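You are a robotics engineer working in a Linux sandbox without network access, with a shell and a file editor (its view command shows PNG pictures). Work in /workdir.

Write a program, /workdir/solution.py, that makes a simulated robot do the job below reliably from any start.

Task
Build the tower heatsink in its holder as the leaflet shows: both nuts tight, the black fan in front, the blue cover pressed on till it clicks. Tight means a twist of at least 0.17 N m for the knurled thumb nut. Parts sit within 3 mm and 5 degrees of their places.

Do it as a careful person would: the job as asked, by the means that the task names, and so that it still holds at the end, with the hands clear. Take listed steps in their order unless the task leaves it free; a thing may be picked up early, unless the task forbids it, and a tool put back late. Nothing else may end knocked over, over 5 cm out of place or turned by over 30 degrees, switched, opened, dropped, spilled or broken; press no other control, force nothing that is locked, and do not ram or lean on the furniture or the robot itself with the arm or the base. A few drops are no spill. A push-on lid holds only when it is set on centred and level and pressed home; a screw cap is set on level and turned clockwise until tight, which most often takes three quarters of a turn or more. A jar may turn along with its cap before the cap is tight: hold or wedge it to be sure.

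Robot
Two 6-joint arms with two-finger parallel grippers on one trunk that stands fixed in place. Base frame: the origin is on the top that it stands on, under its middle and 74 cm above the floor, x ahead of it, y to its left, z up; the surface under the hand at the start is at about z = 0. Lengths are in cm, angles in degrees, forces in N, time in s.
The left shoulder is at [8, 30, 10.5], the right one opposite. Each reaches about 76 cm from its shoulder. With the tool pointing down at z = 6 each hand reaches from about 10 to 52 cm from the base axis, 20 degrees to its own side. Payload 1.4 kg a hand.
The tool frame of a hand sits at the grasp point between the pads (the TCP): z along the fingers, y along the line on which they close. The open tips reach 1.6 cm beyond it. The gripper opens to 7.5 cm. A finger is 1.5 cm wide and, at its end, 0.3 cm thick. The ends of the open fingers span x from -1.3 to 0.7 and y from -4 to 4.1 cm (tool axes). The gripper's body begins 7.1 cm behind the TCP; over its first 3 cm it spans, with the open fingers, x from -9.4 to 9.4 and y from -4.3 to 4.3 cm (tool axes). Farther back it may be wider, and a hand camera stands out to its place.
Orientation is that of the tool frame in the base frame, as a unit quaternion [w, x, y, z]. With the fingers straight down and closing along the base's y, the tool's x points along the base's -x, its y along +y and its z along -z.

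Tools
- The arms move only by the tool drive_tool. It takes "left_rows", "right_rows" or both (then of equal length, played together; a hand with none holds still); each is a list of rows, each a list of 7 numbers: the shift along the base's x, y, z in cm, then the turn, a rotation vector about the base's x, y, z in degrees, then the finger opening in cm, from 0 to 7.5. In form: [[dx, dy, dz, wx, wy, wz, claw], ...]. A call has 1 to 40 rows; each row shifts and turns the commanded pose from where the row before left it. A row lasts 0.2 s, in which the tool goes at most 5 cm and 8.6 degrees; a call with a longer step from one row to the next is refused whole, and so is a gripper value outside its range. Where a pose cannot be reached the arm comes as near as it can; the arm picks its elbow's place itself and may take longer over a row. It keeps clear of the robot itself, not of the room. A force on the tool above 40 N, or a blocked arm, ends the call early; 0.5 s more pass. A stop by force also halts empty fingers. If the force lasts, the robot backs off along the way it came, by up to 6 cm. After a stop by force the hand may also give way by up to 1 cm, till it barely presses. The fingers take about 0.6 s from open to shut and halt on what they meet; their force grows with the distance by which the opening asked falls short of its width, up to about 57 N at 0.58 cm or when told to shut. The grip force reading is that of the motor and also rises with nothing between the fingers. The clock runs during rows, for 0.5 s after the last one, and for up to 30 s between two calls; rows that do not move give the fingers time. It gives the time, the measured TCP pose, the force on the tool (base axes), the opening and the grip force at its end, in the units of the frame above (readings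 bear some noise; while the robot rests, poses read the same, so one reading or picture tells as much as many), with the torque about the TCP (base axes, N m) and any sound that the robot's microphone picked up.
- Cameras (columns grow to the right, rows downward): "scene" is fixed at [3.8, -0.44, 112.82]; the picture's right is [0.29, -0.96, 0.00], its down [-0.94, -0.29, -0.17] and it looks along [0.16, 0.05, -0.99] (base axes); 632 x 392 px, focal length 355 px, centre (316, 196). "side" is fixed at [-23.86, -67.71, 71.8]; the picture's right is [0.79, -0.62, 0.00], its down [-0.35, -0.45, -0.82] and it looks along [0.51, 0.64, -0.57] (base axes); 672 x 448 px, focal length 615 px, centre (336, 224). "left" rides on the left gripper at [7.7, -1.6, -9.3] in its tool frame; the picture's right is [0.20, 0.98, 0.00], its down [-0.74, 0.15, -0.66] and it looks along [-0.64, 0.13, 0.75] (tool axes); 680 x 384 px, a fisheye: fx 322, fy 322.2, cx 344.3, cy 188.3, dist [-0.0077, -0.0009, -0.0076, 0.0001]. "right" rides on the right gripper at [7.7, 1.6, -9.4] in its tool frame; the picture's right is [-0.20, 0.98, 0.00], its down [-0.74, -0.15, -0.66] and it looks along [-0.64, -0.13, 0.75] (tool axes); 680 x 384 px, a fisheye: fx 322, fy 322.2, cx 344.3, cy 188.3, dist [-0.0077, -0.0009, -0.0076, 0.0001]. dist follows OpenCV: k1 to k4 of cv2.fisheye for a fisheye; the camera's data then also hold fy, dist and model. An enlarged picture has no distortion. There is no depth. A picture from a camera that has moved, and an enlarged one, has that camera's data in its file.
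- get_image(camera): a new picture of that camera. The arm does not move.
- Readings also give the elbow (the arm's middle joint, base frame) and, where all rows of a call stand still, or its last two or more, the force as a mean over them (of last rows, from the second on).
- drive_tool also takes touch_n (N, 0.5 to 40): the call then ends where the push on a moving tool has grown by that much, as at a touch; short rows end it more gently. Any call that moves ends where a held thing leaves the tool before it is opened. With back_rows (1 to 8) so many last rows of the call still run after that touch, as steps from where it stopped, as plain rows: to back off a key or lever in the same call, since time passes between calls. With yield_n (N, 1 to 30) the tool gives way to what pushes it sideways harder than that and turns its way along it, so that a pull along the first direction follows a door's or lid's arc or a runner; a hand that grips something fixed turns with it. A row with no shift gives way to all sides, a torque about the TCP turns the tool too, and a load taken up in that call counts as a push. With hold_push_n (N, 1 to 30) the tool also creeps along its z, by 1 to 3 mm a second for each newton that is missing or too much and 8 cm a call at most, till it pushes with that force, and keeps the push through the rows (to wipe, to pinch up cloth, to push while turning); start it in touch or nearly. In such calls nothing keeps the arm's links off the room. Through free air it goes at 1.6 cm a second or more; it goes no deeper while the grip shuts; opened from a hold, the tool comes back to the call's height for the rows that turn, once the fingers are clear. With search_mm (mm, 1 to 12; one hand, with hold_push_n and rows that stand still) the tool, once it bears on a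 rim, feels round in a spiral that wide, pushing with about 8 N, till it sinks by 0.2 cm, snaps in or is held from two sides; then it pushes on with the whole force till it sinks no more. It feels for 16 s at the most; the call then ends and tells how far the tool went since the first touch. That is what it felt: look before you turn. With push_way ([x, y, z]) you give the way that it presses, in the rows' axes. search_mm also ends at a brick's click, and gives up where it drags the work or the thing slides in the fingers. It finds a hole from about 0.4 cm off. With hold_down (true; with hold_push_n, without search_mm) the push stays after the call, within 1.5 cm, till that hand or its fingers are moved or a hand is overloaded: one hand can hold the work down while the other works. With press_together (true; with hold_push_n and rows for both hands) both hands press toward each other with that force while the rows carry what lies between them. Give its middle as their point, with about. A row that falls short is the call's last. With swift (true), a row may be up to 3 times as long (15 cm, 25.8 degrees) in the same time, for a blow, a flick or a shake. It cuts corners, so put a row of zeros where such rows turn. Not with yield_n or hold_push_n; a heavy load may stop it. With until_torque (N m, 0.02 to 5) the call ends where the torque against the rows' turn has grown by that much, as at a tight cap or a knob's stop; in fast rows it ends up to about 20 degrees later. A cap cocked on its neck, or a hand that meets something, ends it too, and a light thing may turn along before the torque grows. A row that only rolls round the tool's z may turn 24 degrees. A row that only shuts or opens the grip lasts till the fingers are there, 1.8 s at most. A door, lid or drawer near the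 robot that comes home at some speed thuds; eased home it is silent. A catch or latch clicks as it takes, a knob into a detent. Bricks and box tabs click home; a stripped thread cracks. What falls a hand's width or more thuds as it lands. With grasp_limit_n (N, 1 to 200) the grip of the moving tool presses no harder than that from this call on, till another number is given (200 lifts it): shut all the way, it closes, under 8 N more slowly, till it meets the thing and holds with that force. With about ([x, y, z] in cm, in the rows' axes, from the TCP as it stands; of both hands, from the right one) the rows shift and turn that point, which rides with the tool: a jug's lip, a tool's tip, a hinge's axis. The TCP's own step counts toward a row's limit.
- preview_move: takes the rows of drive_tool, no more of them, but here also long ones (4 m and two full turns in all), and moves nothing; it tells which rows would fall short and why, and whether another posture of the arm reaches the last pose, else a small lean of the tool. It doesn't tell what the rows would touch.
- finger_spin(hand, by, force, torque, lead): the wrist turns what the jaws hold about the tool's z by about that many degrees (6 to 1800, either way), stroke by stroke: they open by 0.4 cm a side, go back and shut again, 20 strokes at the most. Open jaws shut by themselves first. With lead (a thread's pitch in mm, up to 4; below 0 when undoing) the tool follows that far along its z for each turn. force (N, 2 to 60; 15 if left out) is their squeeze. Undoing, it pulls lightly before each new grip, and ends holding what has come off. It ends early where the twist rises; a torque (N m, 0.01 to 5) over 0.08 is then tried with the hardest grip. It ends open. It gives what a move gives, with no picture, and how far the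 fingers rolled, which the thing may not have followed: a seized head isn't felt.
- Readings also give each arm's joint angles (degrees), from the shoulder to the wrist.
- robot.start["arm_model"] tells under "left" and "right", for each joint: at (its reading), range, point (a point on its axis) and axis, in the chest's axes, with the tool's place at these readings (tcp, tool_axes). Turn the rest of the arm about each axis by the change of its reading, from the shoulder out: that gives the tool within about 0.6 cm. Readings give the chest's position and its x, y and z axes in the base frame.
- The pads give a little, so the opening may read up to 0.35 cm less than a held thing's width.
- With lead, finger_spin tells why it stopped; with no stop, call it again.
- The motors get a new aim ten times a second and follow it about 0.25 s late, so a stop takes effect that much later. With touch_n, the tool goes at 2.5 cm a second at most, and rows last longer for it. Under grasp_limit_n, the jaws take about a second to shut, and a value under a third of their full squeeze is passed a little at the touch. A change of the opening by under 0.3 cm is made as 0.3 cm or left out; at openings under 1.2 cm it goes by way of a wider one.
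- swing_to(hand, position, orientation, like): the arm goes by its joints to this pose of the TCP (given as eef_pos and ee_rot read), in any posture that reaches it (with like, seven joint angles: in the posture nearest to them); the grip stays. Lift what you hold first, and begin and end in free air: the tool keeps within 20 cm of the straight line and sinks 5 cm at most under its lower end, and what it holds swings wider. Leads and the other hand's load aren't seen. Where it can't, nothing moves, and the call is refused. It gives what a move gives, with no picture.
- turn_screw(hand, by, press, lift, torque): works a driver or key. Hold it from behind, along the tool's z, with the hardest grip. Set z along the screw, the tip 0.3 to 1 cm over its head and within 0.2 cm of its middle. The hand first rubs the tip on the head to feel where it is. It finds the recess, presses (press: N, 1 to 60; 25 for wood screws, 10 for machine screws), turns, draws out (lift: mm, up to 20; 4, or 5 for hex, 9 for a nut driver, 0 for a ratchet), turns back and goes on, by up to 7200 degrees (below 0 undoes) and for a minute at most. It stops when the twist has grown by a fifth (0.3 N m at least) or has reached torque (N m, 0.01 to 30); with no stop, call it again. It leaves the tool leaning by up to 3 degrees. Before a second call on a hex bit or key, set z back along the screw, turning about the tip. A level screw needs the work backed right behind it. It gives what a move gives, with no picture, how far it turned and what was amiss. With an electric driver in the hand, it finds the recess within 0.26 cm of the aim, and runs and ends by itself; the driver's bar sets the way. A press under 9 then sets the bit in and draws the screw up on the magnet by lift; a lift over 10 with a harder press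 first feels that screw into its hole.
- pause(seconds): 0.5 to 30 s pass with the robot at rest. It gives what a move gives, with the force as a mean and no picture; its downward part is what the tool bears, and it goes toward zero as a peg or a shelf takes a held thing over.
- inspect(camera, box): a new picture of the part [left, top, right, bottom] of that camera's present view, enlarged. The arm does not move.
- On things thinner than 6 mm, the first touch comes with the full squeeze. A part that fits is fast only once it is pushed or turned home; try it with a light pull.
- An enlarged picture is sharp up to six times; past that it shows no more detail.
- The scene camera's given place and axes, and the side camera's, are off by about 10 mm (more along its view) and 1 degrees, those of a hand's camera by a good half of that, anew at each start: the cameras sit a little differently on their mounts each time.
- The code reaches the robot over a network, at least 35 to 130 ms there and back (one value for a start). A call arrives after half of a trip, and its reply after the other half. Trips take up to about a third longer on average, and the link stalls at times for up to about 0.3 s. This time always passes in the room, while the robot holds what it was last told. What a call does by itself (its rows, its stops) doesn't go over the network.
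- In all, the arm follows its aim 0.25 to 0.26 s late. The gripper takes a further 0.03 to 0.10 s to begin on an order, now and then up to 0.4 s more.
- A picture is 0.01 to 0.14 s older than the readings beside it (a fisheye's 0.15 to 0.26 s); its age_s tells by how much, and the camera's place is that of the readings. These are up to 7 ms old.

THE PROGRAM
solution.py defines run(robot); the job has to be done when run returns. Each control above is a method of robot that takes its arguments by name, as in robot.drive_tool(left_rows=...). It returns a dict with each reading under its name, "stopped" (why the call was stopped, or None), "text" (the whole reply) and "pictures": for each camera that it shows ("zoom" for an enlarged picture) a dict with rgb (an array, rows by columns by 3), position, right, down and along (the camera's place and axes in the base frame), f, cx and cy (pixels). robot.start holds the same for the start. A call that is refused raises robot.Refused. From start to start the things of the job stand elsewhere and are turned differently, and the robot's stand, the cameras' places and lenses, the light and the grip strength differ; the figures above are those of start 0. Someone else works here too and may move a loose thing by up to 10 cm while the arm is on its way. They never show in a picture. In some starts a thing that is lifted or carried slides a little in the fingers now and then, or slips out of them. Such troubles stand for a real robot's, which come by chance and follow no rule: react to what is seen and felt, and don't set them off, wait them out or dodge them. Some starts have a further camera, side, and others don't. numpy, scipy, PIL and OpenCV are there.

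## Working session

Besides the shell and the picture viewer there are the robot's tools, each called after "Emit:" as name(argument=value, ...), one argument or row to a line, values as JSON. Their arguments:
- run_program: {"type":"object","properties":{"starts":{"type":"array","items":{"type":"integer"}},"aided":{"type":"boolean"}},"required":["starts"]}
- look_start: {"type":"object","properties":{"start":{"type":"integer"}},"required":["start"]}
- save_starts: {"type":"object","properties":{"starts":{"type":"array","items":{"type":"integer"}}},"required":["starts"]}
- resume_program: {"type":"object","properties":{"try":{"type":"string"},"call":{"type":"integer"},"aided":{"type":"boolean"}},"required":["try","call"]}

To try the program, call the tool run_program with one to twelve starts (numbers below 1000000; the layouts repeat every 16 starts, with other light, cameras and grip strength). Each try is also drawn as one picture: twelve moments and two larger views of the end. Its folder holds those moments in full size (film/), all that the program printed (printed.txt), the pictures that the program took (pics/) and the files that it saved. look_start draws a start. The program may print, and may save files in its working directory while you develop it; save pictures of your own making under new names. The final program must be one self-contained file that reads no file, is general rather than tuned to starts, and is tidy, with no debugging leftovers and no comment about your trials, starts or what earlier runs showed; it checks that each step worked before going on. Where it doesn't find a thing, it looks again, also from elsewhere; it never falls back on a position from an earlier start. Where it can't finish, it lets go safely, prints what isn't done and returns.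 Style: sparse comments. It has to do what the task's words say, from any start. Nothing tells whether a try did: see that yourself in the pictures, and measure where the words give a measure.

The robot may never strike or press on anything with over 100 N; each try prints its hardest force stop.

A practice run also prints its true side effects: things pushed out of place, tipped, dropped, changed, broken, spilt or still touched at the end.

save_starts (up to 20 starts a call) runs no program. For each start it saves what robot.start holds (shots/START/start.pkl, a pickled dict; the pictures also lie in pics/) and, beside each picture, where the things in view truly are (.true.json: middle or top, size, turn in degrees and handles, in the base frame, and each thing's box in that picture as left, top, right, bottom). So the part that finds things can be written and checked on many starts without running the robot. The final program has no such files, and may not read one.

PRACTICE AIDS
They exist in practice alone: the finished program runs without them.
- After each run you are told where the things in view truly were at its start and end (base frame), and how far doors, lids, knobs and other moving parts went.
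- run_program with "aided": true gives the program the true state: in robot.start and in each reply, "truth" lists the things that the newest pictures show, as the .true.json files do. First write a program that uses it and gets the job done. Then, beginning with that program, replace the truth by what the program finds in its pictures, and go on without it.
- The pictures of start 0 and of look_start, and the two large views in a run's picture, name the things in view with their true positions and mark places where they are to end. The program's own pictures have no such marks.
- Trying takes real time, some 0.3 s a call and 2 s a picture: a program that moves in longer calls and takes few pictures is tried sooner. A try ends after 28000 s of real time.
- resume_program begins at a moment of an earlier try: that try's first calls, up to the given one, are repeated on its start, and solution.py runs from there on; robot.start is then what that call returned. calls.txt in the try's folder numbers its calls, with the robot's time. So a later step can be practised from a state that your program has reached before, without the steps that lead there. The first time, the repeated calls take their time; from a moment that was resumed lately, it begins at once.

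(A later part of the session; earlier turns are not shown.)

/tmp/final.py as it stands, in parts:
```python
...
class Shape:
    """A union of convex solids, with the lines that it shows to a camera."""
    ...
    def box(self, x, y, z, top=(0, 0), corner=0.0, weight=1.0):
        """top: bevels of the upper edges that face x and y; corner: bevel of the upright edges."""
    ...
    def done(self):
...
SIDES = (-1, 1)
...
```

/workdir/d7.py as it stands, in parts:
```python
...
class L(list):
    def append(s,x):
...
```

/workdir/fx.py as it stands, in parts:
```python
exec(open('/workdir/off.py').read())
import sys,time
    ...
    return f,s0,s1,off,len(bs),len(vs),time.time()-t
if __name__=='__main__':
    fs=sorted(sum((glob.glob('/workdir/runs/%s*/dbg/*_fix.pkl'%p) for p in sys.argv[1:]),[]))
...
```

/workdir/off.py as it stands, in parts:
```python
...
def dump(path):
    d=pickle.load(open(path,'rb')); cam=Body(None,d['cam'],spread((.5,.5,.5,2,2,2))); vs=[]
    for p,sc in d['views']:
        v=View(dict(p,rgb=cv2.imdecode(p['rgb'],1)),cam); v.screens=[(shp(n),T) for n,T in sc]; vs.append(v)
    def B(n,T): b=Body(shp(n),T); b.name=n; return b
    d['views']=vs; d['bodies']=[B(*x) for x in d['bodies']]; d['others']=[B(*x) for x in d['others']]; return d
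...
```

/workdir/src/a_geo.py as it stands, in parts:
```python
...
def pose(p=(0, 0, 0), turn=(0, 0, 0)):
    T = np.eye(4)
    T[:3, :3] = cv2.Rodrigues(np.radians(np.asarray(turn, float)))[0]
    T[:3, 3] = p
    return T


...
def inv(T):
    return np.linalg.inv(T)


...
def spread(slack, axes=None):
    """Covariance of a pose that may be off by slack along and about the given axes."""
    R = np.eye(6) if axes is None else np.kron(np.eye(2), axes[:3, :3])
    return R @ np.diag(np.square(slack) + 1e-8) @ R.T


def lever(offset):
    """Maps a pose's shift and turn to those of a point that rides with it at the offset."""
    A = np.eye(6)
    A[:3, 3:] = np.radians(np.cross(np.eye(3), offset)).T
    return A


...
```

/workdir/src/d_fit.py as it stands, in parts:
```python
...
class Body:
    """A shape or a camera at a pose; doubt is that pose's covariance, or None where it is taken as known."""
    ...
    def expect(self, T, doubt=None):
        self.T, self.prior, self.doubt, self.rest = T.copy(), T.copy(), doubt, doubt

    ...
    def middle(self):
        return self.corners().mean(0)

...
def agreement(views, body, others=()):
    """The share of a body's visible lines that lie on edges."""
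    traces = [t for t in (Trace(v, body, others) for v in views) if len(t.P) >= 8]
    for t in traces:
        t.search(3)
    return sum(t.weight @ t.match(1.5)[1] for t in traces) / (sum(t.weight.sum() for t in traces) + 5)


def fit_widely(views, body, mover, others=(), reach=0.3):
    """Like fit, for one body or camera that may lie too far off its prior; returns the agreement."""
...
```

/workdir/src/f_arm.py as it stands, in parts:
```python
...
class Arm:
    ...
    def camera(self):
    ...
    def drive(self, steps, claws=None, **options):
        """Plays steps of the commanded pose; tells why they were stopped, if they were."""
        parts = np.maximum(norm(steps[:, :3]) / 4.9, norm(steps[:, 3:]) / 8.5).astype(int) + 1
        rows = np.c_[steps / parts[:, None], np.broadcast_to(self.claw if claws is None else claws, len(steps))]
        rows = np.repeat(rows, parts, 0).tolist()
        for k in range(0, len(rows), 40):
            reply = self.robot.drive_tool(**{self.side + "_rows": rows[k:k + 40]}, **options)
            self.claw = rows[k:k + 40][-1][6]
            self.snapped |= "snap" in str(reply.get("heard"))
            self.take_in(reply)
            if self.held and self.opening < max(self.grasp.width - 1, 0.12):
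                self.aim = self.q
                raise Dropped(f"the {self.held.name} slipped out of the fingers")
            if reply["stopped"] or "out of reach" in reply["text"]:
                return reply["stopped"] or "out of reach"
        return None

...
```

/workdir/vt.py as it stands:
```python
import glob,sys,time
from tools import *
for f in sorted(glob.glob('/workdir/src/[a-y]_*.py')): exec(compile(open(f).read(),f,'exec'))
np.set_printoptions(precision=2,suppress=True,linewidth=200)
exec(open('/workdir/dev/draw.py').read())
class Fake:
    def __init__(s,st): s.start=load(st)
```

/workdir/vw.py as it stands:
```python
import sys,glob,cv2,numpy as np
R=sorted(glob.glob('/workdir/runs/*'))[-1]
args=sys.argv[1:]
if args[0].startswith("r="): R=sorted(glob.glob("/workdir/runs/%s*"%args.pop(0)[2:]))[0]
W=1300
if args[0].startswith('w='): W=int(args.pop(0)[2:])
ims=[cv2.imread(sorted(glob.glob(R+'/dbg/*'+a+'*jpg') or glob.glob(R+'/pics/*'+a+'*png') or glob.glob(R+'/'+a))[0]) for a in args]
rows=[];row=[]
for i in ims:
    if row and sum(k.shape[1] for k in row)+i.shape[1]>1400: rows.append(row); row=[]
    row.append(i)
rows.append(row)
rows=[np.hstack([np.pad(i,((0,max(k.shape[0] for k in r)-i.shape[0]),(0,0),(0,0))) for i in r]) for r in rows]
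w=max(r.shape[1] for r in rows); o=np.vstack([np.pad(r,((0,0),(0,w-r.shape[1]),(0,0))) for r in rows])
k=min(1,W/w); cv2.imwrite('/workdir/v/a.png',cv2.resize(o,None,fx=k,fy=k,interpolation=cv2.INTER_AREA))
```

View /workdir/v/a.png

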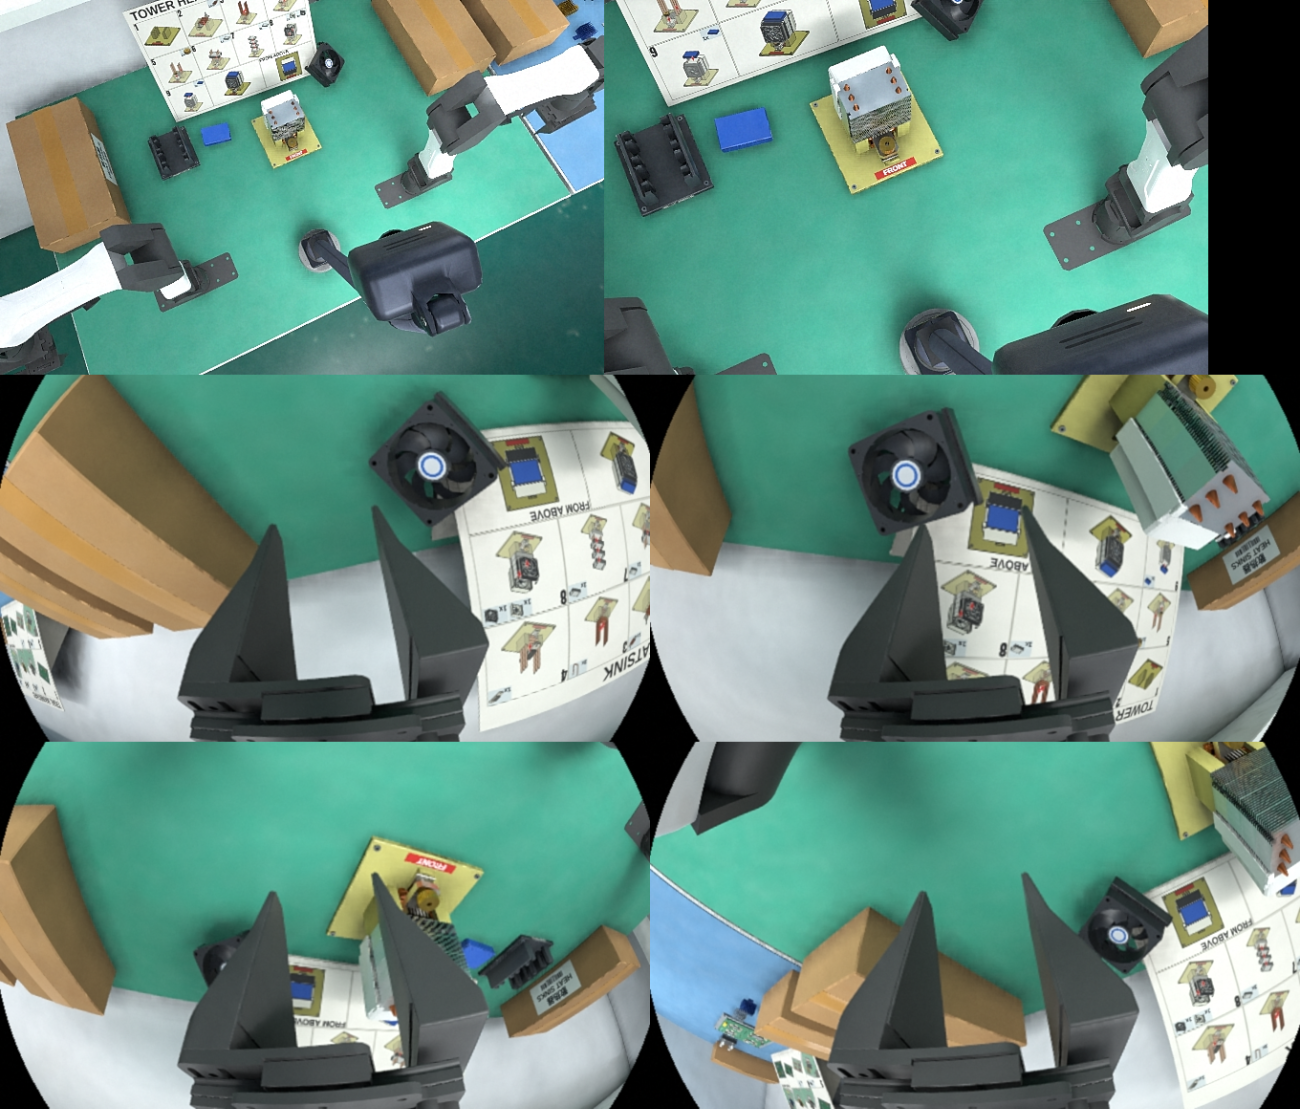

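```bash
cd /workdir && ls runs/064_start64/dbg | grep jpg | awk -F_ '$1>620' | tr '\n' ' '; python3 vw.py r=064_start64 0653_ex 0663_grip 0668_ 0717_ex 0728_grip 0733_ 0782_grip 0787_; grep -E "^(66[0-8]|72[5-9]|73[0-3]|78[0-7]) " runs/064_start64/moves.txt | cut -c1-200
```

```text
0623_grip.jpg 0639_examine.jpg 0653_examine.jpg 0656_study.jpg 0658_study.jpg 0663_grip.jpg 0668_lost.jpg 0674_examine.jpg 0700_study.jpg 0702_study.jpg 0707_grip.jpg 0717_examine.jpg 0720_study.jpg 0723_study.jpg 0728_grip.jpg 0733_lost.jpg 0739_examine.jpg 0743_lost.jpg 0756_examine.jpg 0770_examine.jpg 0775_study.jpg 0777_study.jpg 0782_grip.jpg 0787_lost.jpg 0793_examine.jpg 0797_lost.jpg 660 drive t1479 r n8 d[ 0.27  2.89  0.27 -0.2   0.07  0.25] c4.40 {'touch_n': 12} -> p[ 35.07 -17.12   3.38] F[ 1.49 -0.82 -0.86] M[-0.02 -0.01  0.01] o4.40 g0  
661 drive t1480 r n2 d[0. 0. 0. 0. 0. 0.] c0.00  -> p[ 35.18 -17.11   4.01] F[-0.6  -7.11  2.64] M[ 0.39 -0.19  0.06] o2.98 g57  
662 drive t1483 r n7 d[ 0.01 -0.01  3.51  0.    0.   -0.  ] c0.00  -> p[ 35.29 -17.34   6.42] F[ 0.24 -2.49 -2.13] M[-0.04 -0.02  0.09] o2.51 g57  
664 drive t1493 r n39 d[-18.9   13.31   3.39 -57.67 -59.37  73.32] c0.00  -> p[16.13 -3.81 10.5 ] F[0.02 0.04 0.03] M[-0.01 -0.04 -0.02] o2.49 g57  
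665 drive t1496 r n14 d[-0.04  0.04 -3.5  -0.   -0.    0.  ] c0.00 {'touch_n': 8} -> p[16.17 -3.89  8.59] F[-1.3 -1.4 -1.5] M[ 0.   -0.01  0.01] o2.48 g57 stopped in row 9 (right hand): the force on t
666 drive t1497 r n2 d[0. 0. 0. 0. 0. 0.] c4.40  -> p[16.15 -3.82  8.64] F[-0.53 -1.28 -0.65] M[-0.01  0.03  0.01] o4.38 g0  
667 drive t1498 r n6 d[ 0.   -0.6   2.46  0.09  0.1   0.01] c4.40  -> p[16.22 -4.26 10.97] F[-0.26 -0.48 -0.6 ] M[ 0.    0.03 -0.01] o4.38 g0  
725 drive t1617 l n7 d[ 1.35  0.77 -1.95  0.04  0.08  0.05] c2.00 {'touch_n': 12} -> p[26.75  5.85  4.55] F[-0.05 -0.22  0.39] M[-0.01  0.04  0.02] o2.02 g0  
726 drive t1618 l n2 d[0. 0. 0. 0. 0. 0.] c0.00  -> p[26.74  5.83  4.52] F[-0.64  1.41  0.19] M[-0.02  0.02  0.  ] o0.48 g57  
727 drive t1620 l n7 d[ 0.03  0.03  3.5  -0.   -0.    0.  ] c0.00  -> p[26.85  5.84  7.9 ] F[-0.07  0.07 -1.29] M[-0.01  0.    0.02] o0.48 g57  
729 drive t1626 l n21 d[ -6.92  -1.45   0.58 -63.29  65.08  25.99] c0.00  -> p[20.01  4.58  8.36] F[ 0.44 -0.24 -0.48] M[ 0.06 -0.04  0.  ] o0.48 g57  
730 drive t1629 l n14 d[-0.02 -0.01 -3.51  0.01  0.01  0.  ] c0.00 {'touch_n': 8} -> p[19.95  4.45  6.54] F[ 1.2 -0.1 -1.8] M[ 0.   -0.04 -0.01] o0.48 g57 stopped in row 10 (left hand): the force on t
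731 drive t1630 l n2 d[0. 0. 0. 0. 0. 0.] c2.00  -> p[19.98  4.44  6.55] F[-0.24 -0.19 -0.46] M[-0.01  0.03  0.02] o1.97 g0  
732 drive t1632 l n6 d[ 0.96  1.65  1.65 -0.13 -0.28 -0.39] c2.00  -> p[20.97  6.07  8.16] F[-1.39 -0.15  0.03] M[-0.03  0.01  0.02] o1.97 g0  
780 drive t1833 r n2 d[0. 0. 0. 0. 0. 0.] c0.00  -> p[15.33 -5.8   4.16] F[-0.5  -0.51  1.63] M[ 0.01 -0.02 -0.03] o0.48 g57  
781 drive t1835 r n7 d[ 0.03 -0.04  3.5  -0.    0.01 -0.  ] c0.00  -> p[15.44 -5.79  7.49] F[-0.42 -0.08 -1.52] M[-0.04 -0.03  0.01] o0.48 g57  
783 drive t1842 r n28 d[  2.79  20.96   1.8  -29.27  97.5  -65.28] c0.00  -> p[18.23 15.07  9.19] F[-1.21 -1.34 -0.74] M[-0.06  0.01  0.01] o0.48 g57  
784 drive t1845 r n14 d[-0.02  0.04 -3.5   0.   -0.    0.  ] c0.00 {'touch_n': 8} -> p[18.25 15.25  7.41] F[-2.4 -1.5 -0.3] M[-0.03  0.03  0.01] o0.48 g57 stopped in row 12 (right hand): the force on 
785 drive t1847 r n2 d[0. 0. 0. 0. 0. 0.] c2.00  -> p[18.27 15.25  7.32] F[ 1.35  0.89 -0.23] M[ 0.03  0.04 -0.03] o1.97 g0  
786 drive t1848 r n6 d[ 2.   -1.11  0.98  0.32 -0.27 -0.06] c2.00  -> p[20.18 14.19  8.46] F[-2.41 -1.58  0.65] M[ 0.04 -0.01 -0.02] o1.97 g0  
```

View /workdir/v/a.png

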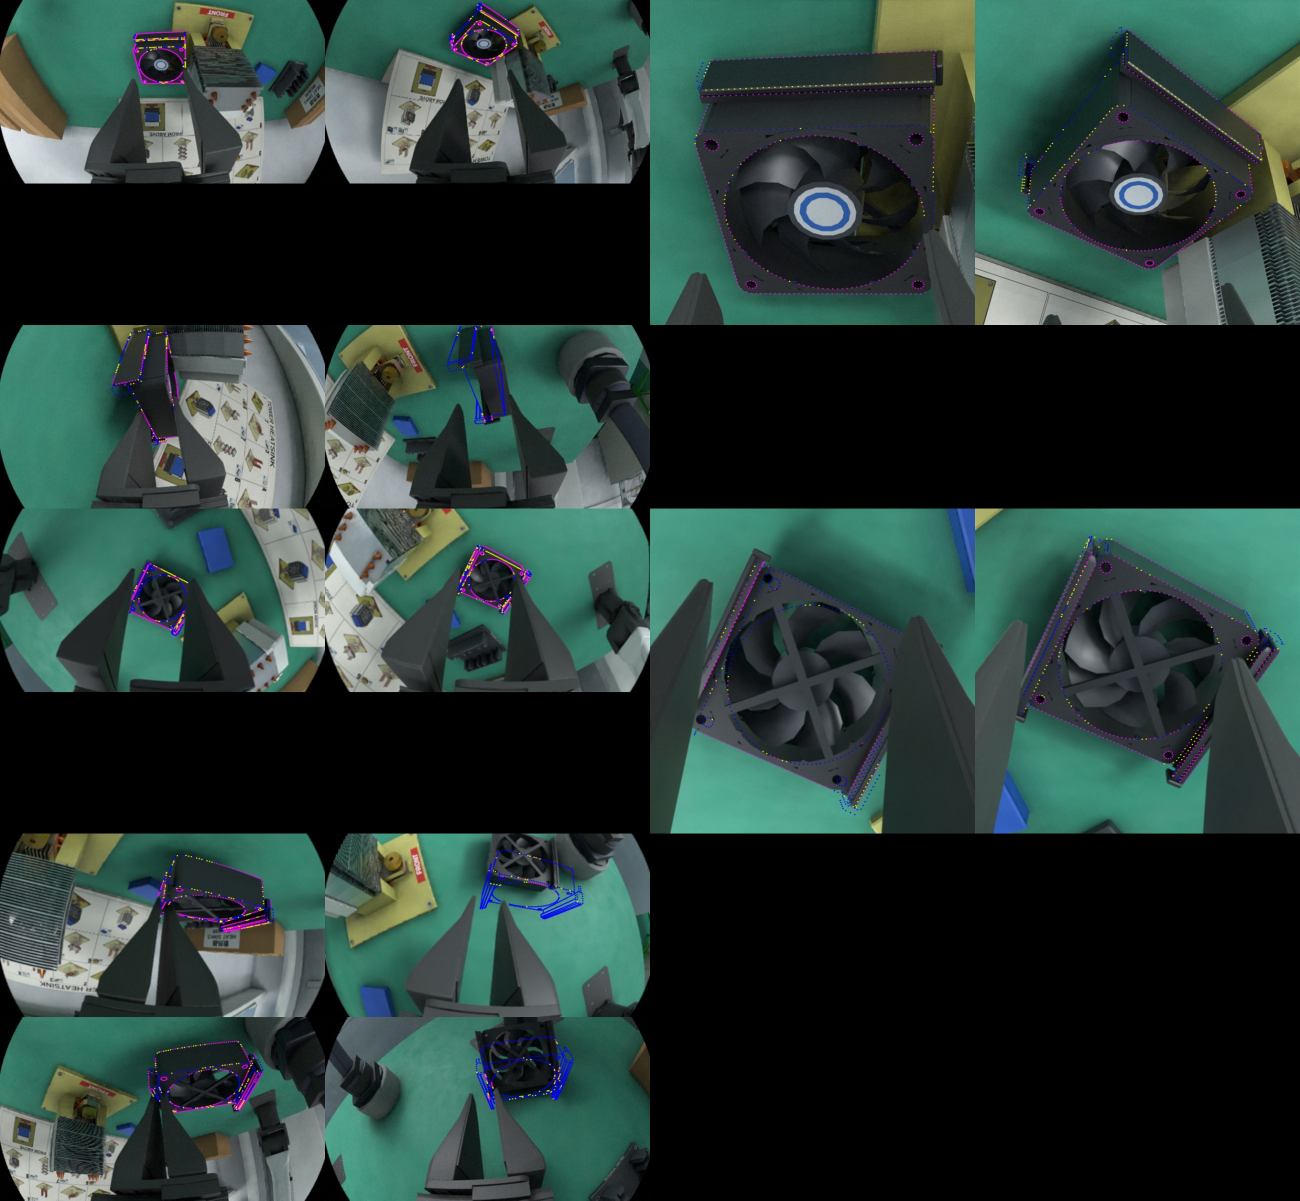

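```bash
cd /workdir && for r in runs/04[468]_* runs/05[3458]_* runs/06[24]_*; do grep -A1 -H "slipped out" $r/log.txt | grep -v "^--" | sed 's/runs.//; s/.log.txt.//; s/TROUBLE the//; s/slipped out of the fingers//; s/  */ /g' | paste - - | cut -c1-150; done; ls -d runs/04[468]_* runs/05[3458]_* runs/06[24]_* | wc -l; sed -n 80,200p src/c_parts.py
```

```text
044_start17610 pack 	044_start17612 slipped at [ 26.47 -33.52 5.56]
044_start17685 white fan 	044_start17687 slipped at [ 46.07 -37.27 9.17]
044_start17812 black fan 	044_start17814 slipped at [17.06 1.78 3.06]
044_start18563 pack 	044_start18565 slipped at [ 9.72 -15.76 3.03]
044_start18710 black fan 	044_start18712 slipped at [ 30.25 -25.65 3.49]
044_start22491 pack 	044_start22493 slipped at [ 19.51 -16.2 3.31]
044_start22553 pack 	044_start22555 slipped at [ 19.75 -16.11 3.55]
044_start23600 white fan 	044_start23602 slipped at [16.74 0.56 2.64]
044_start23635 white fan 	044_start23637 slipped at [20.84 2.03 4.78]
046_start20623 white fan 	046_start20625 slipped at [14.28 0.18 3.28]
046_start22497 pack 	046_start22499 slipped at [ 26.13 -25.24 7.29]
048_start32539 pack 	048_start32541 slipped at [ 46.92 -30.49 10.97]
053_start34218 nut 	053_start34220 slipped at [25.66 -4.51 6.29]
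054_start34632 black fan 	054_start34634 slipped at [ 24.16 -21.15 6.07]
055_start42327 nut 	055_start42329 slipped at [ 24.83 -14.34 15.78]
055_start47349 nut 	055_start47351 slipped at [29.9 4.42 2.93]
058_start48657 white fan 	058_start48659 slipped at [ 38.28 -34.49 18.01]
058_start50497 pack 	058_start50499 slipped at [ 40.72 -25.26 15.66]
058_start50561 pack 	058_start50563 slipped at [ 41.39 -21.98 9.53]
058_start50724 pack 	058_start50726 slipped at [15.86 -7.02 2.92]
058_start50846 black fan 	058_start50848 slipped at [ 22.15 -12.47 5.78]
058_start51366 nut 	058_start51368 slipped at [30.5 -1.43 14.25]
062_start54515 pack 	062_start54517 slipped at [20.75 0.57 3.34]
062_start56601 white fan 	062_start56603 slipped at [ 34.26 -37.64 12. ]
062_start58195 bar 	062_start58197 slipped at [ 9.54 -1.45 2.82]
064_start62195 bar 	064_start62197 slipped at [26.78 17.53 5.02]
064_start62227 bar 	064_start62229 slipped at [26.85 21.25 3.44]
064_start62735 black fan 	064_start62737 slipped at [ 38.13 -24.27 17.33]
064_start63232 bar 	064_start63234 slipped at [18.75 15.71 7.13]
064_start64624 black fan 	064_start64626 slipped at [ 34.64 -17.84 11.82]
54

def make_pack():
    s = Shape(0.15)
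    s.box((-2.6, 2.6), (-3.85, 3.85), (0, PACK_H), weight=0)
    end = [(2.6, 4.2), (2.14, 4.2), (2.14, 3.85), (1.66, 3.85), (1.66, 4.2)]
    end = [(-x, y) for x, y in end] + end[::-1]
    for i in SIDES:
        for x in ((-2.6, -2.14), (-1.66, 1.66), (2.14, 2.6)):
            s.box(x, (i * 3.85, i * 4.2), (0, PACK_H), weight=0)
        for x in (-PITCH, 0, PITCH):
            s.circle((x, i * LEG_Y, PACK_H), 0.412, weight=1.5)
        for j in SIDES:
            s.line((i * 2.6, j * 4.2, 0), (i * 2.6, j * 4.2, PACK_H), i * X, j * Y, 0.5)
    ring = np.array([(i * x, i * y) for i in SIDES for x, y in end])
    for a, b in zip(ring, np.roll(ring, -1, 0)):
        out = unit([a[1] - b[1], b[0] - a[0], 0])
        s.line((*a, PACK_H), (*b, PACK_H), Z, out)
        if norm(a - b) > 1:
            s.line((*a, 0), (*b, 0), -Z, out, 0.4)
    return s.done()


def make_fan():
    s = Shape()
    bevels = [(0, i, j, 3.6 + 7.96 * (j > 0)) for i in SIDES for j in SIDES]
    faces = [(-1, 0, 0, 1.81), (1, 0, 0, 0.7), (0, -1, 0, 3.96), (0, 1, 0, 3.96), (0, 0, -1, 0), (0, 0, 1, 7.96)]
    s.solid(faces + bevels)
    for i, x in zip(SIDES, (-1.81, 0.7)):
        s.box((-0.15, 1.8), (i * 4.24, i * 4.48), (0, 8))
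        s.box((-0.15, 0.7), (i * 3.96, i * 4.24), (0, 7.96), weight=0)
        s.box((0.7, 1.82), (i * 3.74, i * 4.45), (8, 8.25))
        s.box((1.26, 1.62), (i * 3.9, i * 4.24), (0.06, 8), weight=0.5)
        s.circle((x, 0, 3.98), 3.675, i * X, weight=0.6)
        for y, z in itertools.product((-3.42, 3.42), repeat=2):
            s.circle((x, y, 3.98 + z), 0.225, i * X, weight=1.5)
    return s.done()


def make_cover():
    s = Shape(0.15)
    s.box((-2.4, 2.4), (-3.59, 3.59), (0, 1.08), corner=0.22)
    s.box((-2.3, 2.3), (-3.5, 3.5), (1.08, 1.165), weight=0)
    s.box((-2.39, 2.39), (-3.59, 3.59), (1.165, 1.4), (0.05, 0.05), corner=0.15)
    return s.done()


def make_leaflet():
    s = Shape(0.6)
    up, out = np.array([0.447, 0, 0.894]), np.array([-0.894, 0, 0.447])
    s.solid([(*out, 0), (*-out, 0.3), (*up, 29.7), (*-up, 0), (*Y, 21), (*-Y, 21)], 0)
    s.outline([-21 * Y, 21 * Y, 21 * Y + 29.7 * up, -21 * Y + 29.7 * up], out)
    return s.done()


def make_block(x, y, z):
    s = Shape(1.0)
    s.box(x, y, z)
    return s.done()


# Sections of a finger in tool axes: z, x of the flat and of the curved side, y of the inner and outer face.
FINGER = np.array([(TIP, 0.62, -0.45, 0, 0.29), (1.1, 0.62, -0.76, 0, 0.36), (0.1, 0.63, -1.67, 0.01, 0.52),
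                   (-1.4, 0.65, -3.0, 0.09, 0.78), (-2.9, 0.67, -4.29, 0.17, 1.39), (-4.4, 0.69, -5.83, 0.3, 2.0),
                   (-5.1, 0.7, -7.2, 0.37, 2.27)])


def finger_sections(opening, side):
    return np.array([[(x, side * (opening / 2 + y), z) for x, y in ((xf, yi), (xf, yo), (xc, yo), (xc, yi))]
                     for z, xf, xc, yi, yo in FINGER])


@functools.cache
def make_fingers(opening):
    s = Shape(0.15)
    for side in SIDES:
        sections = finger_sections(opening, side)
        for a, b in zip(sections, sections[1:]):
            normals = unit(np.cross(np.roll(a, -1, 0) - a, b - a))
            normals *= np.sign((normals * (a - (a + b).mean(0) / 2)).sum(1))[:, None]
            s.solid([(*Z, a[0, 2]), (*-Z, -b[0, 2]), *np.c_[normals, (normals * a).sum(1)]], 0)
            for j in range(4):
                s.line(a[j], b[j], normals[j], normals[j - 1])
                if a[0, 2] == TIP:
                    s.line(a[j], a[(j + 1) % 4], Z, normals[j])
        s.box((-9, 0.7), (side * (opening / 2 + 0.3), side * (opening / 2 + 2.7)), (-7, -5.1), weight=0)
    s.box((-9, 0.8), (-4.7, 4.7), (-9.2, -6.3), weight=0)
    s.creases = 0
    return s.done()


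@functools.cache
def hand_balls(opening, camera_y):
    """Balls (x, y, z, r) in tool axes that stand for the hand."""
    balls = []
    for side in SIDES:
        sections = finger_sections(opening, side)
        foot = sections[-1] + [[0, 0, -1.6], [0, 0.4 * side, -1.6], [-1.9, 0.4 * side, -1.6], [-1.9, 0, -1.6]]
        sections = np.vstack([sections, foot[None]])
        for section in np.vstack([sections, (sections[2:] + sections[1:-1]) / 2]):
            for share in np.linspace(0, 1, int(np.ptp(section[:, 0]) / 1.1) + 2):
                balls += [(*p, 0) for p in share * section[:2] + (1 - share) * section[:1:-1]]
    balls += [(x, y, -8.0, 1.1) for x in (-0.3, -2.9, -5.5, -8) for y in np.linspace(-3.7, 3.7, 6)]
    balls += [(-4.4, 0, z, 3.1) for z in (-11, -14, -17)] + [(-8.2, 0, -10.3, 1.8)]
    balls += [(x, camera_y * (x + 4.4) / 13.6, -11.8, 0.7) for x in np.arange(-1, 8, 1.2)]
    return np.array(balls + [(9.2, camera_y * 1.15, -11.1, 2.0)])


SHAPES = dict(holder=make_holder(), rack=make_rack(), base=make_base(), pipe=make_pipe(), bar=make_bar(),
              nut=make_nut(), pack=make_pack(), fan=make_fan(), cover=make_cover(), leaflet=make_leaflet(),
              carton=make_block((-17, 17), (-9, 9), (0, 9)))
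```

```bash
cd /workdir && grep -H "^[0-9]* examine" runs/05[6-9]_*/log.txt runs/06*/log.txt | sed 's/runs.//; s/.log.txt./ /' | awk '{print $4, $5 ~ /fan/ ? "fan":""}' | sort | uniq -c; grep -H "^[0-9]* examine.*fan" runs/*/log.txt | sed 's/runs.//; s/.log.txt./ /' | cut -c1-90; ls runs/0[345]*/dbg/*examine.pkl | wc -l; cat src/b_shape.py | sed -n 1,142p
```

```text
     24 bar 
      6 base 
     30 black fan
     11 cover 
     34 nut 
     70 pack 
      5 pipe 
     23 white fan
042_start0 1262 examine white fan 1:0.22 2:0.20 1:0.20 0:0.19 1:0.19 0:0.18 1:0.18 1:0.18
042_start0 1274 examine white fan 1:0.69 1:0.69 1:0.68 1:0.68 1:0.65 1:0.65 1:0.64 1:0.55
042_start0 1293 examine white fan 1:0.69 1:0.69 1:0.68 1:0.68 1:0.64 1:0.64 1:0.62 1:0.50
042_start0 1316 examine white fan 0:0.71 3:0.69 0:0.67 3:0.65 3:0.40 3:0.40 3:0.38 0:0.38
042_start15 672 examine white fan 0:0.70 0:0.66 3:0.64 3:0.64 3:0.64 3:0.42 0:0.40 3:0.37
044_start17 706 examine white fan 0:0.71 0:0.68 3:0.65 3:0.65 3:0.39 3:0.38 0:0.32 1:0.31
044_start17 833 examine black fan 0:0.57 3:0.54 0:0.53 3:0.52 0:0.38 3:0.37 3:0.34 0:0.34
044_start18 89 examine black fan 0:0.59 3:0.56 0:0.52 0:0.46 3:0.42 0:0.41 3:0.39 0:0.37
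044_start18 723 examine black fan 0:0.60 0:0.56 3:0.45 3:0.44 0:0.43 0:0.40 3:0.37 3:0.35
044_start23 621 examine white fan 1:0.71 1:0.71 1:0.69 1:0.69 1:0.68 1:0.66 1:0.56 1:0.42
044_start23 648 examine white fan 1:0.70 1:0.70 1:0.68 1:0.68 1:0.67 1:0.52 1:0.51 2:0.51
044_start23 668 examine white fan 0:0.76 3:0.73 3:0.70 0:0.65 3:0.41 3:0.38 0:0.36 2:0.33
046_start20 636 examine white fan 0:0.69 3:0.67 0:0.66 3:0.65 3:0.48 3:0.31 0:0.27 2:0.20
054_start34 645 examine black fan 0:0.59 0:0.55 3:0.54 3:0.53 0:0.45 3:0.44 0:0.41 3:0.35
056_start5 248 examine black fan 3:0.03 3:0.03 3:0.02 0:0.01 0:0.00 0:0.00 0:0.00 3:0.00
056_start5 266 examine black fan 1:0.54 1:0.51 1:0.46 1:0.44 2:0.42 2:0.38 2:0.38 1:0.37
056_start6 747 examine black fan 1:0.66 1:0.66 1:0.62 1:0.59 1:0.59 1:0.58 1:0.58 2:0.55
056_start6 774 examine black fan 0:0.68 0:0.68 0:0.64 0:0.64 3:0.64 3:0.61 0:0.38 3:0.36
057_start1 412 examine black fan 0:0.60 0:0.57 3:0.55 3:0.53 3:0.41 3:0.41 0:0.40 3:0.39
057_start4 304 examine white fan 1:0.72 1:0.72 1:0.69 1:0.69 1:0.69 1:0.69 1:0.66 1:0.51
057_start4 577 examine white fan 0:0.70 0:0.66 3:0.66 3:0.60 0:0.45 0:0.44 3:0.35 0:0.35
057_start4 662 examine black fan 1:0.69 1:0.69 1:0.66 1:0.66 1:0.66 1:0.66 1:0.63 1:0.52
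057_start4 701 examine black fan 1:0.65 1:0.65 1:0.63 1:0.63 1:0.62 1:0.62 1:0.61 1:0.50
057_start4 724 examine black fan 1:0.62 1:0.62 2:0.32 1:0.29 1:0.29 2:0.29 2:0.28 0:0.28
057_start4 745 examine black fan 0:0.69 0:0.69 0:0.65 0:0.65 3:0.64 3:0.64 3:0.63 3:0.43
057_start5 223 examine black fan 1:0.54 1:0.52 1:0.52 1:0.52 1:0.50 1:0.48 1:0.48 2:0.44
057_start7 543 examine white fan 1:0.72 1:0.72 1:0.68 1:0.68 1:0.65 1:0.60 1:0.60 1:0.54
057_start7 566 examine white fan 0:0.72 3:0.70 0:0.69 3:0.58 0:0.50 0:0.50 3:0.50 0:0.43
058_start48 670 examine white fan 2:0.78 2:0.78 2:0.77 2:0.77 2:0.75 2:0.75 2:0.74 2:0.63
058_start48 689 examine white fan 1:0.75 1:0.75 1:0.74 1:0.74 1:0.71 1:0.71 1:0.71 1:0.55
058_start48 715 examine white fan 0:0.69 3:0.67 3:0.66 0:0.66 3:0.64 3:0.64 3:0.43 3:0.43
058_start48 783 examine black fan 0:0.56 0:0.53 3:0.52 3:0.49 3:0.42 3:0.42 0:0.41 3:0.41
058_start48 806 examine black fan 0:0.56 0:0.53 3:0.51 3:0.50 3:0.42 0:0.41 3:0.36 3:0.36
058_start50 867 examine black fan 0:0.61 0:0.58 3:0.58 3:0.56 3:0.42 3:0.31 0:0.25 1:0.23
059_start1 563 examine white fan 1:0.73 1:0.73 1:0.70 1:0.70 1:0.69 1:0.69 1:0.66 1:0.50
059_start1 584 examine white fan 1:0.71 1:0.71 1:0.69 1:0.69 1:0.69 1:0.69 1:0.67 1:0.59
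059_start1 606 examine white fan 0:0.73 0:0.71 3:0.70 3:0.68 3:0.49 0:0.48 3:0.48 0:0.46
059_start51 539 examine white fan 1:0.72 1:0.72 1:0.70 1:0.70 1:0.68 1:0.68 1:0.66 2:0.43
059_start51 563 examine white fan 0:0.72 0:0.69 3:0.69 3:0.65 3:0.43 3:0.40 3:0.39 0:0.36
059_start51 592 examine white fan 2:0.73 2:0.72 2:0.70 2:0.70 2:0.69 2:0.69 2:0.67 2:0.57
059_start51 675 examine black fan 1:0.63 1:0.63 1:0.62 1:0.62 1:0.58 1:0.58 1:0.58 2:0.51
059_start51 703 examine black fan 0:0.61 0:0.57 3:0.54 3:0.53 3:0.51 3:0.35 3:0.34 0:0.34
059_start51 731 examine black fan 1:0.63 1:0.63 1:0.60 1:0.60 1:0.59 1:0.59 1:0.56 1:0.44
059_start51 757 examine black fan 0:0.59 0:0.56 3:0.54 3:0.54 3:0.54 3:0.35 3:0.34 0:0.34
059_start6 720 examine white fan 1:0.76 1:0.76 1:0.75 1:0.75 1:0.72 1:0.72 1:0.71 1:0.50
059_start6 743 examine white fan 1:0.70 1:0.70 1:0.67 1:0.67 1:0.65 1:0.65 1:0.62 2:0.51
059_start6 767 examine white fan 0:0.80 0:0.77 3:0.75 3:0.73 0:0.41 0:0.30 3:0.29 1:0.24
059_start6 837 examine black fan 1:0.62 1:0.62 1:0.58 1:0.58 1:0.58 1:0.58 1:0.54 2:0.48
059_start6 851 examine black fan 1:0.61 1:0.61 1:0.58 1:0.58 1:0.57 1:0.57 1:0.53 1:0.46
059_start6 874 examine black fan 0:0.60 0:0.56 3:0.56 3:0.55 0:0.32 3:0.31 0:0.29 1:0.20
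062_start56 616 examine white fan 2:0.77 2:0.77 2:0.77 2:0.77 2:0.73 2:0.73 2:0.66 2:0.66
062_start59 63 examine white fan 3:0.67 0:0.67 0:0.65 3:0.64 3:0.40 0:0.39 3:0.38 3:0.36
063_start56 603 examine white fan 2:0.77 2:0.77 2:0.76 2:0.76 2:0.74 2:0.74 2:0.65 2:0.65
063_start56 697 examine white fan 1:0.65 1:0.65 1:0.64 1:0.64 1:0.63 1:0.63 2:0.48 2:0.43
063_start56 724 examine white fan 3:0.69 0:0.67 0:0.56 3:0.54 0:0.40 3:0.38 0:0.36 1:0.35
063_start56 758 examine white fan 1:0.73 1:0.73 1:0.71 1:0.71 1:0.70 1:0.70 2:0.51 2:0.50
063_start56 785 examine white fan 0:0.73 3:0.70 3:0.63 0:0.60 0:0.32 3:0.31 2:0.22 2:0.21
064_start64 639 examine black fan 2:0.58 2:0.58 2:0.43 2:0.43 2:0.40 2:0.40 1:0.36 2:0.35
064_start64 653 examine black fan 2:0.57 2:0.57 2:0.44 2:0.44 2:0.40 2:0.40 2:0.36 2:0.36
064_start64 674 examine black fan 3:0.49 3:0.43 0:0.36 3:0.29 3:0.28 0:0.28 3:0.27 0:0.26
064_start64 717 examine black fan 1:0.50 1:0.49 1:0.49 1:0.49 1:0.44 1:0.44 2:0.39 2:0.38
064_start64 739 examine black fan 3:0.19 1:0.13 3:0.12 1:0.12 3:0.11 2:0.10 2:0.10 3:0.08
064_start64 756 examine black fan 1:0.57 1:0.57 1:0.55 1:0.55 1:0.53 1:0.53 2:0.47 1:0.46
064_start64 770 examine black fan 1:0.44 1:0.44 1:0.44 1:0.41 2:0.39 1:0.38 2:0.36 2:0.36
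064_start64 793 examine black fan 2:0.24 1:0.22 0:0.21 1:0.20 0:0.20 3:0.20 2:0.19 3:0.19
064_start65 55 examine black fan 0:0.59 0:0.56 3:0.51 3:0.50 3:0.49 0:0.43 3:0.41 0:0.39
064_start65 69 examine black fan 0:0.61 0:0.59 0:0.57 0:0.57 3:0.54 3:0.52 0:0.42 3:0.40
201
# ---------------------------------------------------------------- shapes

class Shape:
    """A union of convex solids, with the lines that it shows to a camera."""

    def __init__(self, spacing=0.2):
        self.spacing, self.creases = spacing, 0.7
        self.solids, self.lines, self.rods, self.corners = [], [], [], []

    def count(self, length):
        return max(2, int(length / self.spacing + 0.37))

    def line(self, a, b, n1=Z, n2=None, weight=1.0):
        """An edge between faces with the normals n1 and n2, or a line drawn on the face n1."""
        a, b = np.array(a, float), np.array(b, float)
        n = self.count(norm(b - a))
        P = a + np.outer((np.arange(n) + 0.5) / n, b - a)
        self.add(P, unit(b - a), n1, n1 if n2 is None else n2, weight)

    def add(self, P, tangent, n1, n2, weight):
        parts = [np.broadcast_to(v, P.shape) for v in (P, tangent, n1, n2)]
        self.lines.append(np.column_stack(parts + [np.full(len(P), weight)]))

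    def outline(self, corners, normal=Z, weight=1.0):
        for a, b in zip(corners, np.roll(corners, 1, 0)):
            self.line(a, b, normal, weight=weight)

    def circle(self, centre, r, normal=Z, rim=False, weight=1.0):
        a, b = across(normal)
        n = max(12, self.count(2 * np.pi * r))
        t = np.arange(n) * 2 * np.pi / n
        out = np.outer(np.cos(t), a) + np.outer(np.sin(t), b)
        self.add(np.array(centre) + r * out, np.cross(normal, out), normal, out if rim else normal, weight)

    def solid(self, planes, weight=1.0):
        planes = np.array(planes, float)
        planes /= norm(planes[:, :3])[:, None]
        self.solids.append(planes)
        A, d = planes[:, :3], planes[:, 3]
        trios = np.array(list(itertools.combinations(range(len(A)), 3)))
        trios = trios[abs(np.linalg.det(A[trios])) > 1e-3]
        corners = np.linalg.solve(A[trios], d[trios][..., None])[..., 0]
        self.corners.append(corners[(corners @ A.T < d + 1e-6).all(1)])
        for i, j in itertools.combinations(range(len(A)) if weight else (), 2):
            t = np.cross(A[i], A[j])
            if norm(t) < 0.1:
                continue
            p = np.linalg.solve([A[i], A[j], t], [d[i], d[j], 0])
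            t = unit(t)
            rate, room = A @ t, d - A @ p
            if (room[abs(rate) < 1e-6] < -1e-6).any():
                continue
            lo = (room[rate < -1e-6] / rate[rate < -1e-6]).max()
            hi = (room[rate > 1e-6] / rate[rate > 1e-6]).min()
            if hi - lo > 0.33:
                self.line(p + lo * t, p + hi * t, A[i], A[j], weight)

    def box(self, x, y, z, top=(0, 0), corner=0.0, weight=1.0):
        """top: bevels of the upper edges that face x and y; corner: bevel of the upright edges."""
        spans = [sorted(v) for v in (x, y, z)]
        faces = [[np.r_[-axis, -lo], np.r_[axis, hi]] for axis, (lo, hi) in zip((X, Y, Z), spans)]
        planes = [f for pair in faces for f in pair]
        for side, cut in zip(faces, top):
            planes += [f + faces[2][1] - [0, 0, 0, cut] for f in side if cut]
        planes += [f + g - [0, 0, 0, corner] for f in faces[0] for g in faces[1] if corner]
        self.solid(planes, weight)

    def rod(self, a, b, ra, rb=None, ends=(False, False), weight=1.0):
        a, b, rb = np.array(a, float), np.array(b, float), ra if rb is None else rb
        axis, length = unit(b - a), norm(b - a)
        u, v = across(axis)
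        planes = [np.r_[-axis, -axis @ a], np.r_[axis, axis @ b]]
        for t in np.arange(8) * np.pi / 4:
            n = u * np.cos(t) + v * np.sin(t) + axis * 0.92 * (ra - rb) / length
            planes.append(np.r_[n, n @ a + 0.92 * ra])
        self.solid(planes, 0)
        if weight:
            n = self.count(length)
            t = (np.arange(n) + 0.5) / n
            slope = np.full(n, (ra - rb) / length)
            self.rods.append(np.c_[a + np.outer(t, b - a), np.tile(axis, (n, 1)), ra + t * (rb - ra), slope,
                                   np.full(n, weight)])
        for shown, centre, r, normal in zip(ends, (a, b), (ra, rb), (-axis, axis)):
            if shown:
                self.circle(centre, r, normal, rim=True, weight=weight)

    def done(self):
        self.lines = np.vstack(self.lines + [np.zeros((0, 13))])
        self.rods = np.vstack(self.rods + [np.zeros((0, 9))])
        self.planes = np.vstack(self.solids)
        self.starts = np.cumsum([0] + [len(s) for s in self.solids[:-1]])
        self.corners = np.vstack(self.corners)
        self.low, self.high = self.corners.min(0), self.corners.max(0)
        self.frame = np.array(list(itertools.product(*zip(self.low, self.high))))
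        skin = np.vstack([self.corners, self.lines[:, :3], self.rods[:, :3]])
        self.skin = skin[np.unique(np.floor(skin / 0.9), axis=0, return_index=True)[1]]
        return self

    def edges(self, eye):
        """Points, tangents and weights of all lines; those turned away from the eye weigh nothing."""
        L = self.lines
        ray = unit(eye - L[:, :3])
        f1, f2 = (ray * L[:, 6:9]).sum(1), (ray * L[:, 9:12]).sum(1)
        bend = (L[:, 6:9] * L[:, 9:12]).sum(1)
        front = np.minimum(f1, f2)
        crease = self.creases * ((bend < 0.5) & (front > 0))
        weight = np.where(f1 * f2 < 0, 1.0, np.where(bend > 0.99, front > 0.15, crease))
        points, tangents, weights = [L[:, :3]], [L[:, 3:6]], [weight * L[:, 12]]
        centre, axis, r, slope, w = self.rods[:, :3], self.rods[:, 3:6], *self.rods[:, 6:].T
        ray = eye - centre
        height = (ray * axis).sum(1)
        ray = ray - height[:, None] * axis
        cos = (r - slope * height) / (norm(ray) + 1e-9)
        for side in (1, -1):
            sin = side * np.sqrt(np.clip(1 - cos ** 2, 0, 1))
            out = cos[:, None] * unit(ray) + sin[:, None] * np.cross(axis, unit(ray))
            points.append(centre + r[:, None] * out)
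            tangents.append(unit(axis - slope[:, None] * out))
            weights.append(w * (abs(cos) < 0.95))
        return np.vstack(points), np.vstack(tangents), np.concatenate(weights)

    def hides(self, eye, P, grow=-0.012):
        A, d = self.planes[:, :3], self.planes[:, 3] + grow
        room = (d - A @ eye).astype(np.float32)
        rate = ((P - eye) @ A.T).astype(np.float32)
        rate[abs(rate) < 1e-9] = 1e-9
        t = room / rate
        enter = np.maximum.reduceat(np.where(rate < 0, t, 0), self.starts, 1)
        leave = np.minimum.reduceat(np.where(rate > 0, np.minimum(t, 1), 1), self.starts, 1)
        return (np.maximum(enter, 0) < leave).any(1)

    def distance(self, P, within):
        """A lower bound of each point's distance from the shape; it is tight only within the given distances."""
        out = norm(np.maximum(np.maximum(self.low - P, P - self.high), 0))
        near = out < within
        if near.any():
            over = P[near] @ self.planes[:, :3].T - self.planes[:, 3]
            over = np.maximum.reduceat(over, self.starts, 1).min(1)
            out[near] = np.where(over < 0, over, np.maximum(over, out[near]))
        return out
```

```bash
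cd /workdir && cat > lug.py <<'EOF'
exec(open('/workdir/off.py').read())
import sys,time
from multiprocessing import Pool
def lugs():
    s=Shape(0.1)
    for i in SIDES: s.box((0.7, 1.82), (i * 3.74, i * 4.45), (8, 8.25))
    s.done(); s.lines=s.lines[s.lines[:,2]>8.05]; return s
LUGS=lugs()
def load(f):
    d=dump(f); vs=d['views']; c0=vs[0].camera
    if len(vs)==4:
        c1=Body(None,c0.T@inv(vs[0].told)@vs[1].told); vs[1].camera=vs[3].camera=c1
    return d
def one(f):
    d=load(f); vs=d['views']; b=d['bodies'][0]
    if b.name!='fan' or len(vs)<4: return None
    out=[]; t=time.time()
    for ang in (0,180,90,270):
        T=b.T@pose((0,0,3.98),(ang,0,0))@pose((0,0,-3.98)); row=[]
        for v in vs[2:]:
            v.camera.doubt=None
            g=Body(b.shape,T); A=lever(T[:3,3]-g.middle()); g.expect(T,A@spread((.3,.3,.3,1.5,1.5,1.5))@A.T)
            s=fit_widely([v],g,g,d['others'])
            row+=[s,agreement([v],Body(LUGS,g.T),[g]+d['others'])]
        out.append(row)
    return f,np.array(out),time.time()-t
if __name__=='__main__':
    fs=sorted(sum((glob.glob('/workdir/runs/%s*/dbg/*_examine.pkl'%p) for p in sys.argv[1:]),[]))
    with Pool(2) as p: R=[r for r in p.map(one,fs,4) if r]
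    for f,o,t in R: print(f[14:-12].replace('/dbg',''),' | '.join('%.2f %.2f, %.2f %.2f'%tuple(r[[0,2,1,3]]) for r in o),'%.0f'%t)
EOF
OMP_NUM_THREADS=1 OPENBLAS_NUM_THREADS=1 timeout 570 python3 lug.py 059 062 063 064
```

```text
059_start1/0563 0.70 0.66, 0.62 0.55 | 0.68 0.63, 0.03 0.02 | 0.39 0.32, 0.07 0.04 | 0.38 0.33, 0.06 0.18 4
059_start1/0584 0.63 0.67, 0.63 0.48 | 0.60 0.60, 0.02 0.00 | 0.34 0.26, 0.01 0.02 | 0.34 0.24, 0.05 0.07 2
059_start1/0606 0.63 0.55, 0.22 0.23 | 0.60 0.52, 0.06 0.04 | 0.28 0.23, 0.20 0.09 | 0.28 0.24, 0.10 0.09 3
059_start51/0539 0.62 0.37, 0.58 0.21 | 0.58 0.31, 0.00 0.03 | 0.31 0.32, 0.04 0.04 | 0.30 0.27, 0.05 0.42 4
059_start51/0563 0.51 0.55, 0.08 0.26 | 0.51 0.46, 0.62 0.01 | 0.25 0.13, 0.01 0.07 | 0.28 0.13, 0.00 0.07 3
059_start51/0592 0.73 0.69, 0.00 0.00 | 0.72 0.58, 0.52 0.00 | 0.42 0.34, 0.00 0.36 | 0.41 0.34, 0.02 0.00 2
059_start51/0675 0.47 0.23, 0.00 0.00 | 0.45 0.23, 0.00 0.09 | 0.21 0.11, 0.02 0.07 | 0.22 0.14, 0.13 0.03 5
059_start51/0703 0.37 0.48, 0.16 0.43 | 0.33 0.47, 0.02 0.03 | 0.20 0.23, 0.02 0.48 | 0.20 0.27, 0.17 0.15 4
059_start51/0731 0.46 0.48, 0.29 0.22 | 0.44 0.46, 0.03 0.11 | 0.17 0.22, 0.00 0.27 | 0.17 0.20, 0.06 0.00 5
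059_start51/0757 0.42 0.47, 0.11 0.42 | 0.38 0.46, 0.02 0.06 | 0.20 0.28, 0.03 0.58 | 0.21 0.25, 0.19 0.14 4
059_start6/0720 0.74 0.64, 0.62 0.49 | 0.71 0.63, 0.12 0.23 | 0.40 0.37, 0.12 0.33 | 0.39 0.35, 0.04 0.23 2
059_start6/0743 0.72 0.66, 0.00 0.34 | 0.62 0.61, 0.00 0.00 | 0.34 0.37, 0.00 0.15 | 0.30 0.36, 0.01 0.21 2
059_start6/0767 0.71 0.51, 0.18 0.52 | 0.67 0.52, 0.00 0.32 | 0.37 0.24, 0.25 0.00 | 0.41 0.22, 0.00 0.01 1
059_start6/0837 0.60 0.53, 0.64 0.33 | 0.54 0.49, 0.00 0.00 | 0.26 0.22, 0.02 0.05 | 0.27 0.22, 0.00 0.00 5
059_start6/0851 0.57 0.53, 0.69 0.35 | 0.53 0.50, 0.08 0.00 | 0.22 0.23, 0.03 0.05 | 0.22 0.23, 0.02 0.00 5
059_start6/0874 0.51 0.48, 0.37 0.15 | 0.46 0.45, 0.00 0.06 | 0.30 0.24, 0.08 0.04 | 0.32 0.25, 0.00 0.03 3
062_start56/0616 0.61 0.59, 0.14 0.00 | 0.56 0.54, 0.01 0.04 | 0.44 0.45, 0.00 0.26 | 0.43 0.45, 0.11 0.01 2
062_start59/0063 0.52 0.53, 0.28 0.27 | 0.50 0.50, 0.04 0.01 | 0.26 0.28, 0.29 0.20 | 0.26 0.28, 0.09 0.02 2
063_start56/0603 0.63 0.58, 0.19 0.00 | 0.58 0.55, 0.01 0.03 | 0.45 0.45, 0.00 0.17 | 0.45 0.46, 0.09 0.03 2
063_start56/0697 0.59 0.59, 0.00 0.05 | 0.63 0.62, 0.64 0.43 | 0.29 0.30, 0.17 0.13 | 0.29 0.30, 0.29 0.07 4
063_start56/0724 0.58 0.62, 0.53 0.48 | 0.57 0.60, 0.04 0.04 | 0.36 0.33, 0.12 0.23 | 0.37 0.32, 0.11 0.07 4
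063_start56/0758 0.71 0.67, 0.00 0.34 | 0.64 0.63, 0.00 0.02 | 0.32 0.34, 0.14 0.21 | 0.33 0.36, 0.08 0.13 3
063_start56/0785 0.66 0.44, 0.08 0.03 | 0.62 0.43, 0.00 0.26 | 0.29 0.22, 0.01 0.00 | 0.37 0.19, 0.00 0.14 2
064_start64/0639 0.52 0.41, 0.02 0.03 | 0.54 0.45, 0.65 0.00 | 0.40 0.29, 0.00 0.02 | 0.42 0.30, 0.00 0.00 4
064_start64/0653 0.51 0.43, 0.01 0.04 | 0.53 0.47, 0.61 0.00 | 0.41 0.31, 0.00 0.02 | 0.43 0.32, 0.00 0.01 4
064_start64/0674 0.35 0.47, 0.20 0.14 | 0.35 0.42, 0.00 0.11 | 0.14 0.16, 0.02 0.02 | 0.15 0.14, 0.27 0.10 4
064_start64/0717 0.48 0.12, 0.00 0.07 | 0.50 0.16, 0.00 0.00 | 0.20 0.08, 0.00 0.21 | 0.25 0.07, 0.01 0.00 4
064_start64/0739 0.05 0.07, 0.09 0.00 | 0.05 0.07, 0.00 0.00 | 0.03 0.10, 0.00 0.00 | 0.03 0.10, 0.00 0.00 4
064_start64/0756 0.48 0.39, 0.00 0.07 | 0.50 0.41, 0.60 0.66 | 0.24 0.19, 0.07 0.08 | 0.24 0.14, 0.04 0.11 2
064_start64/0770 0.32 0.07, 0.56 0.00 | 0.29 0.07, 0.00 0.01 | 0.17 0.06, 0.15 0.02 | 0.18 0.07, 0.04 0.01 2
064_start64/0793 0.02 0.02, 0.00 0.00 | 0.01 0.02, 0.00 0.01 | 0.03 0.02, 0.00 0.01 | 0.03 0.02, 0.01 0.00 2
064_start65/0055 0.42 0.45, 0.25 0.29 | 0.40 0.42, 0.07 0.03 | 0.23 0.18, 0.14 0.07 | 0.23 0.17, 0.14 0.02 3
064_start65/0069 0.41 0.47, 0.22 0.29 | 0.40 0.45, 0.07 0.03 | 0.23 0.20, 0.09 0.07 | 0.23 0.18, 0.18 0.01 3
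```

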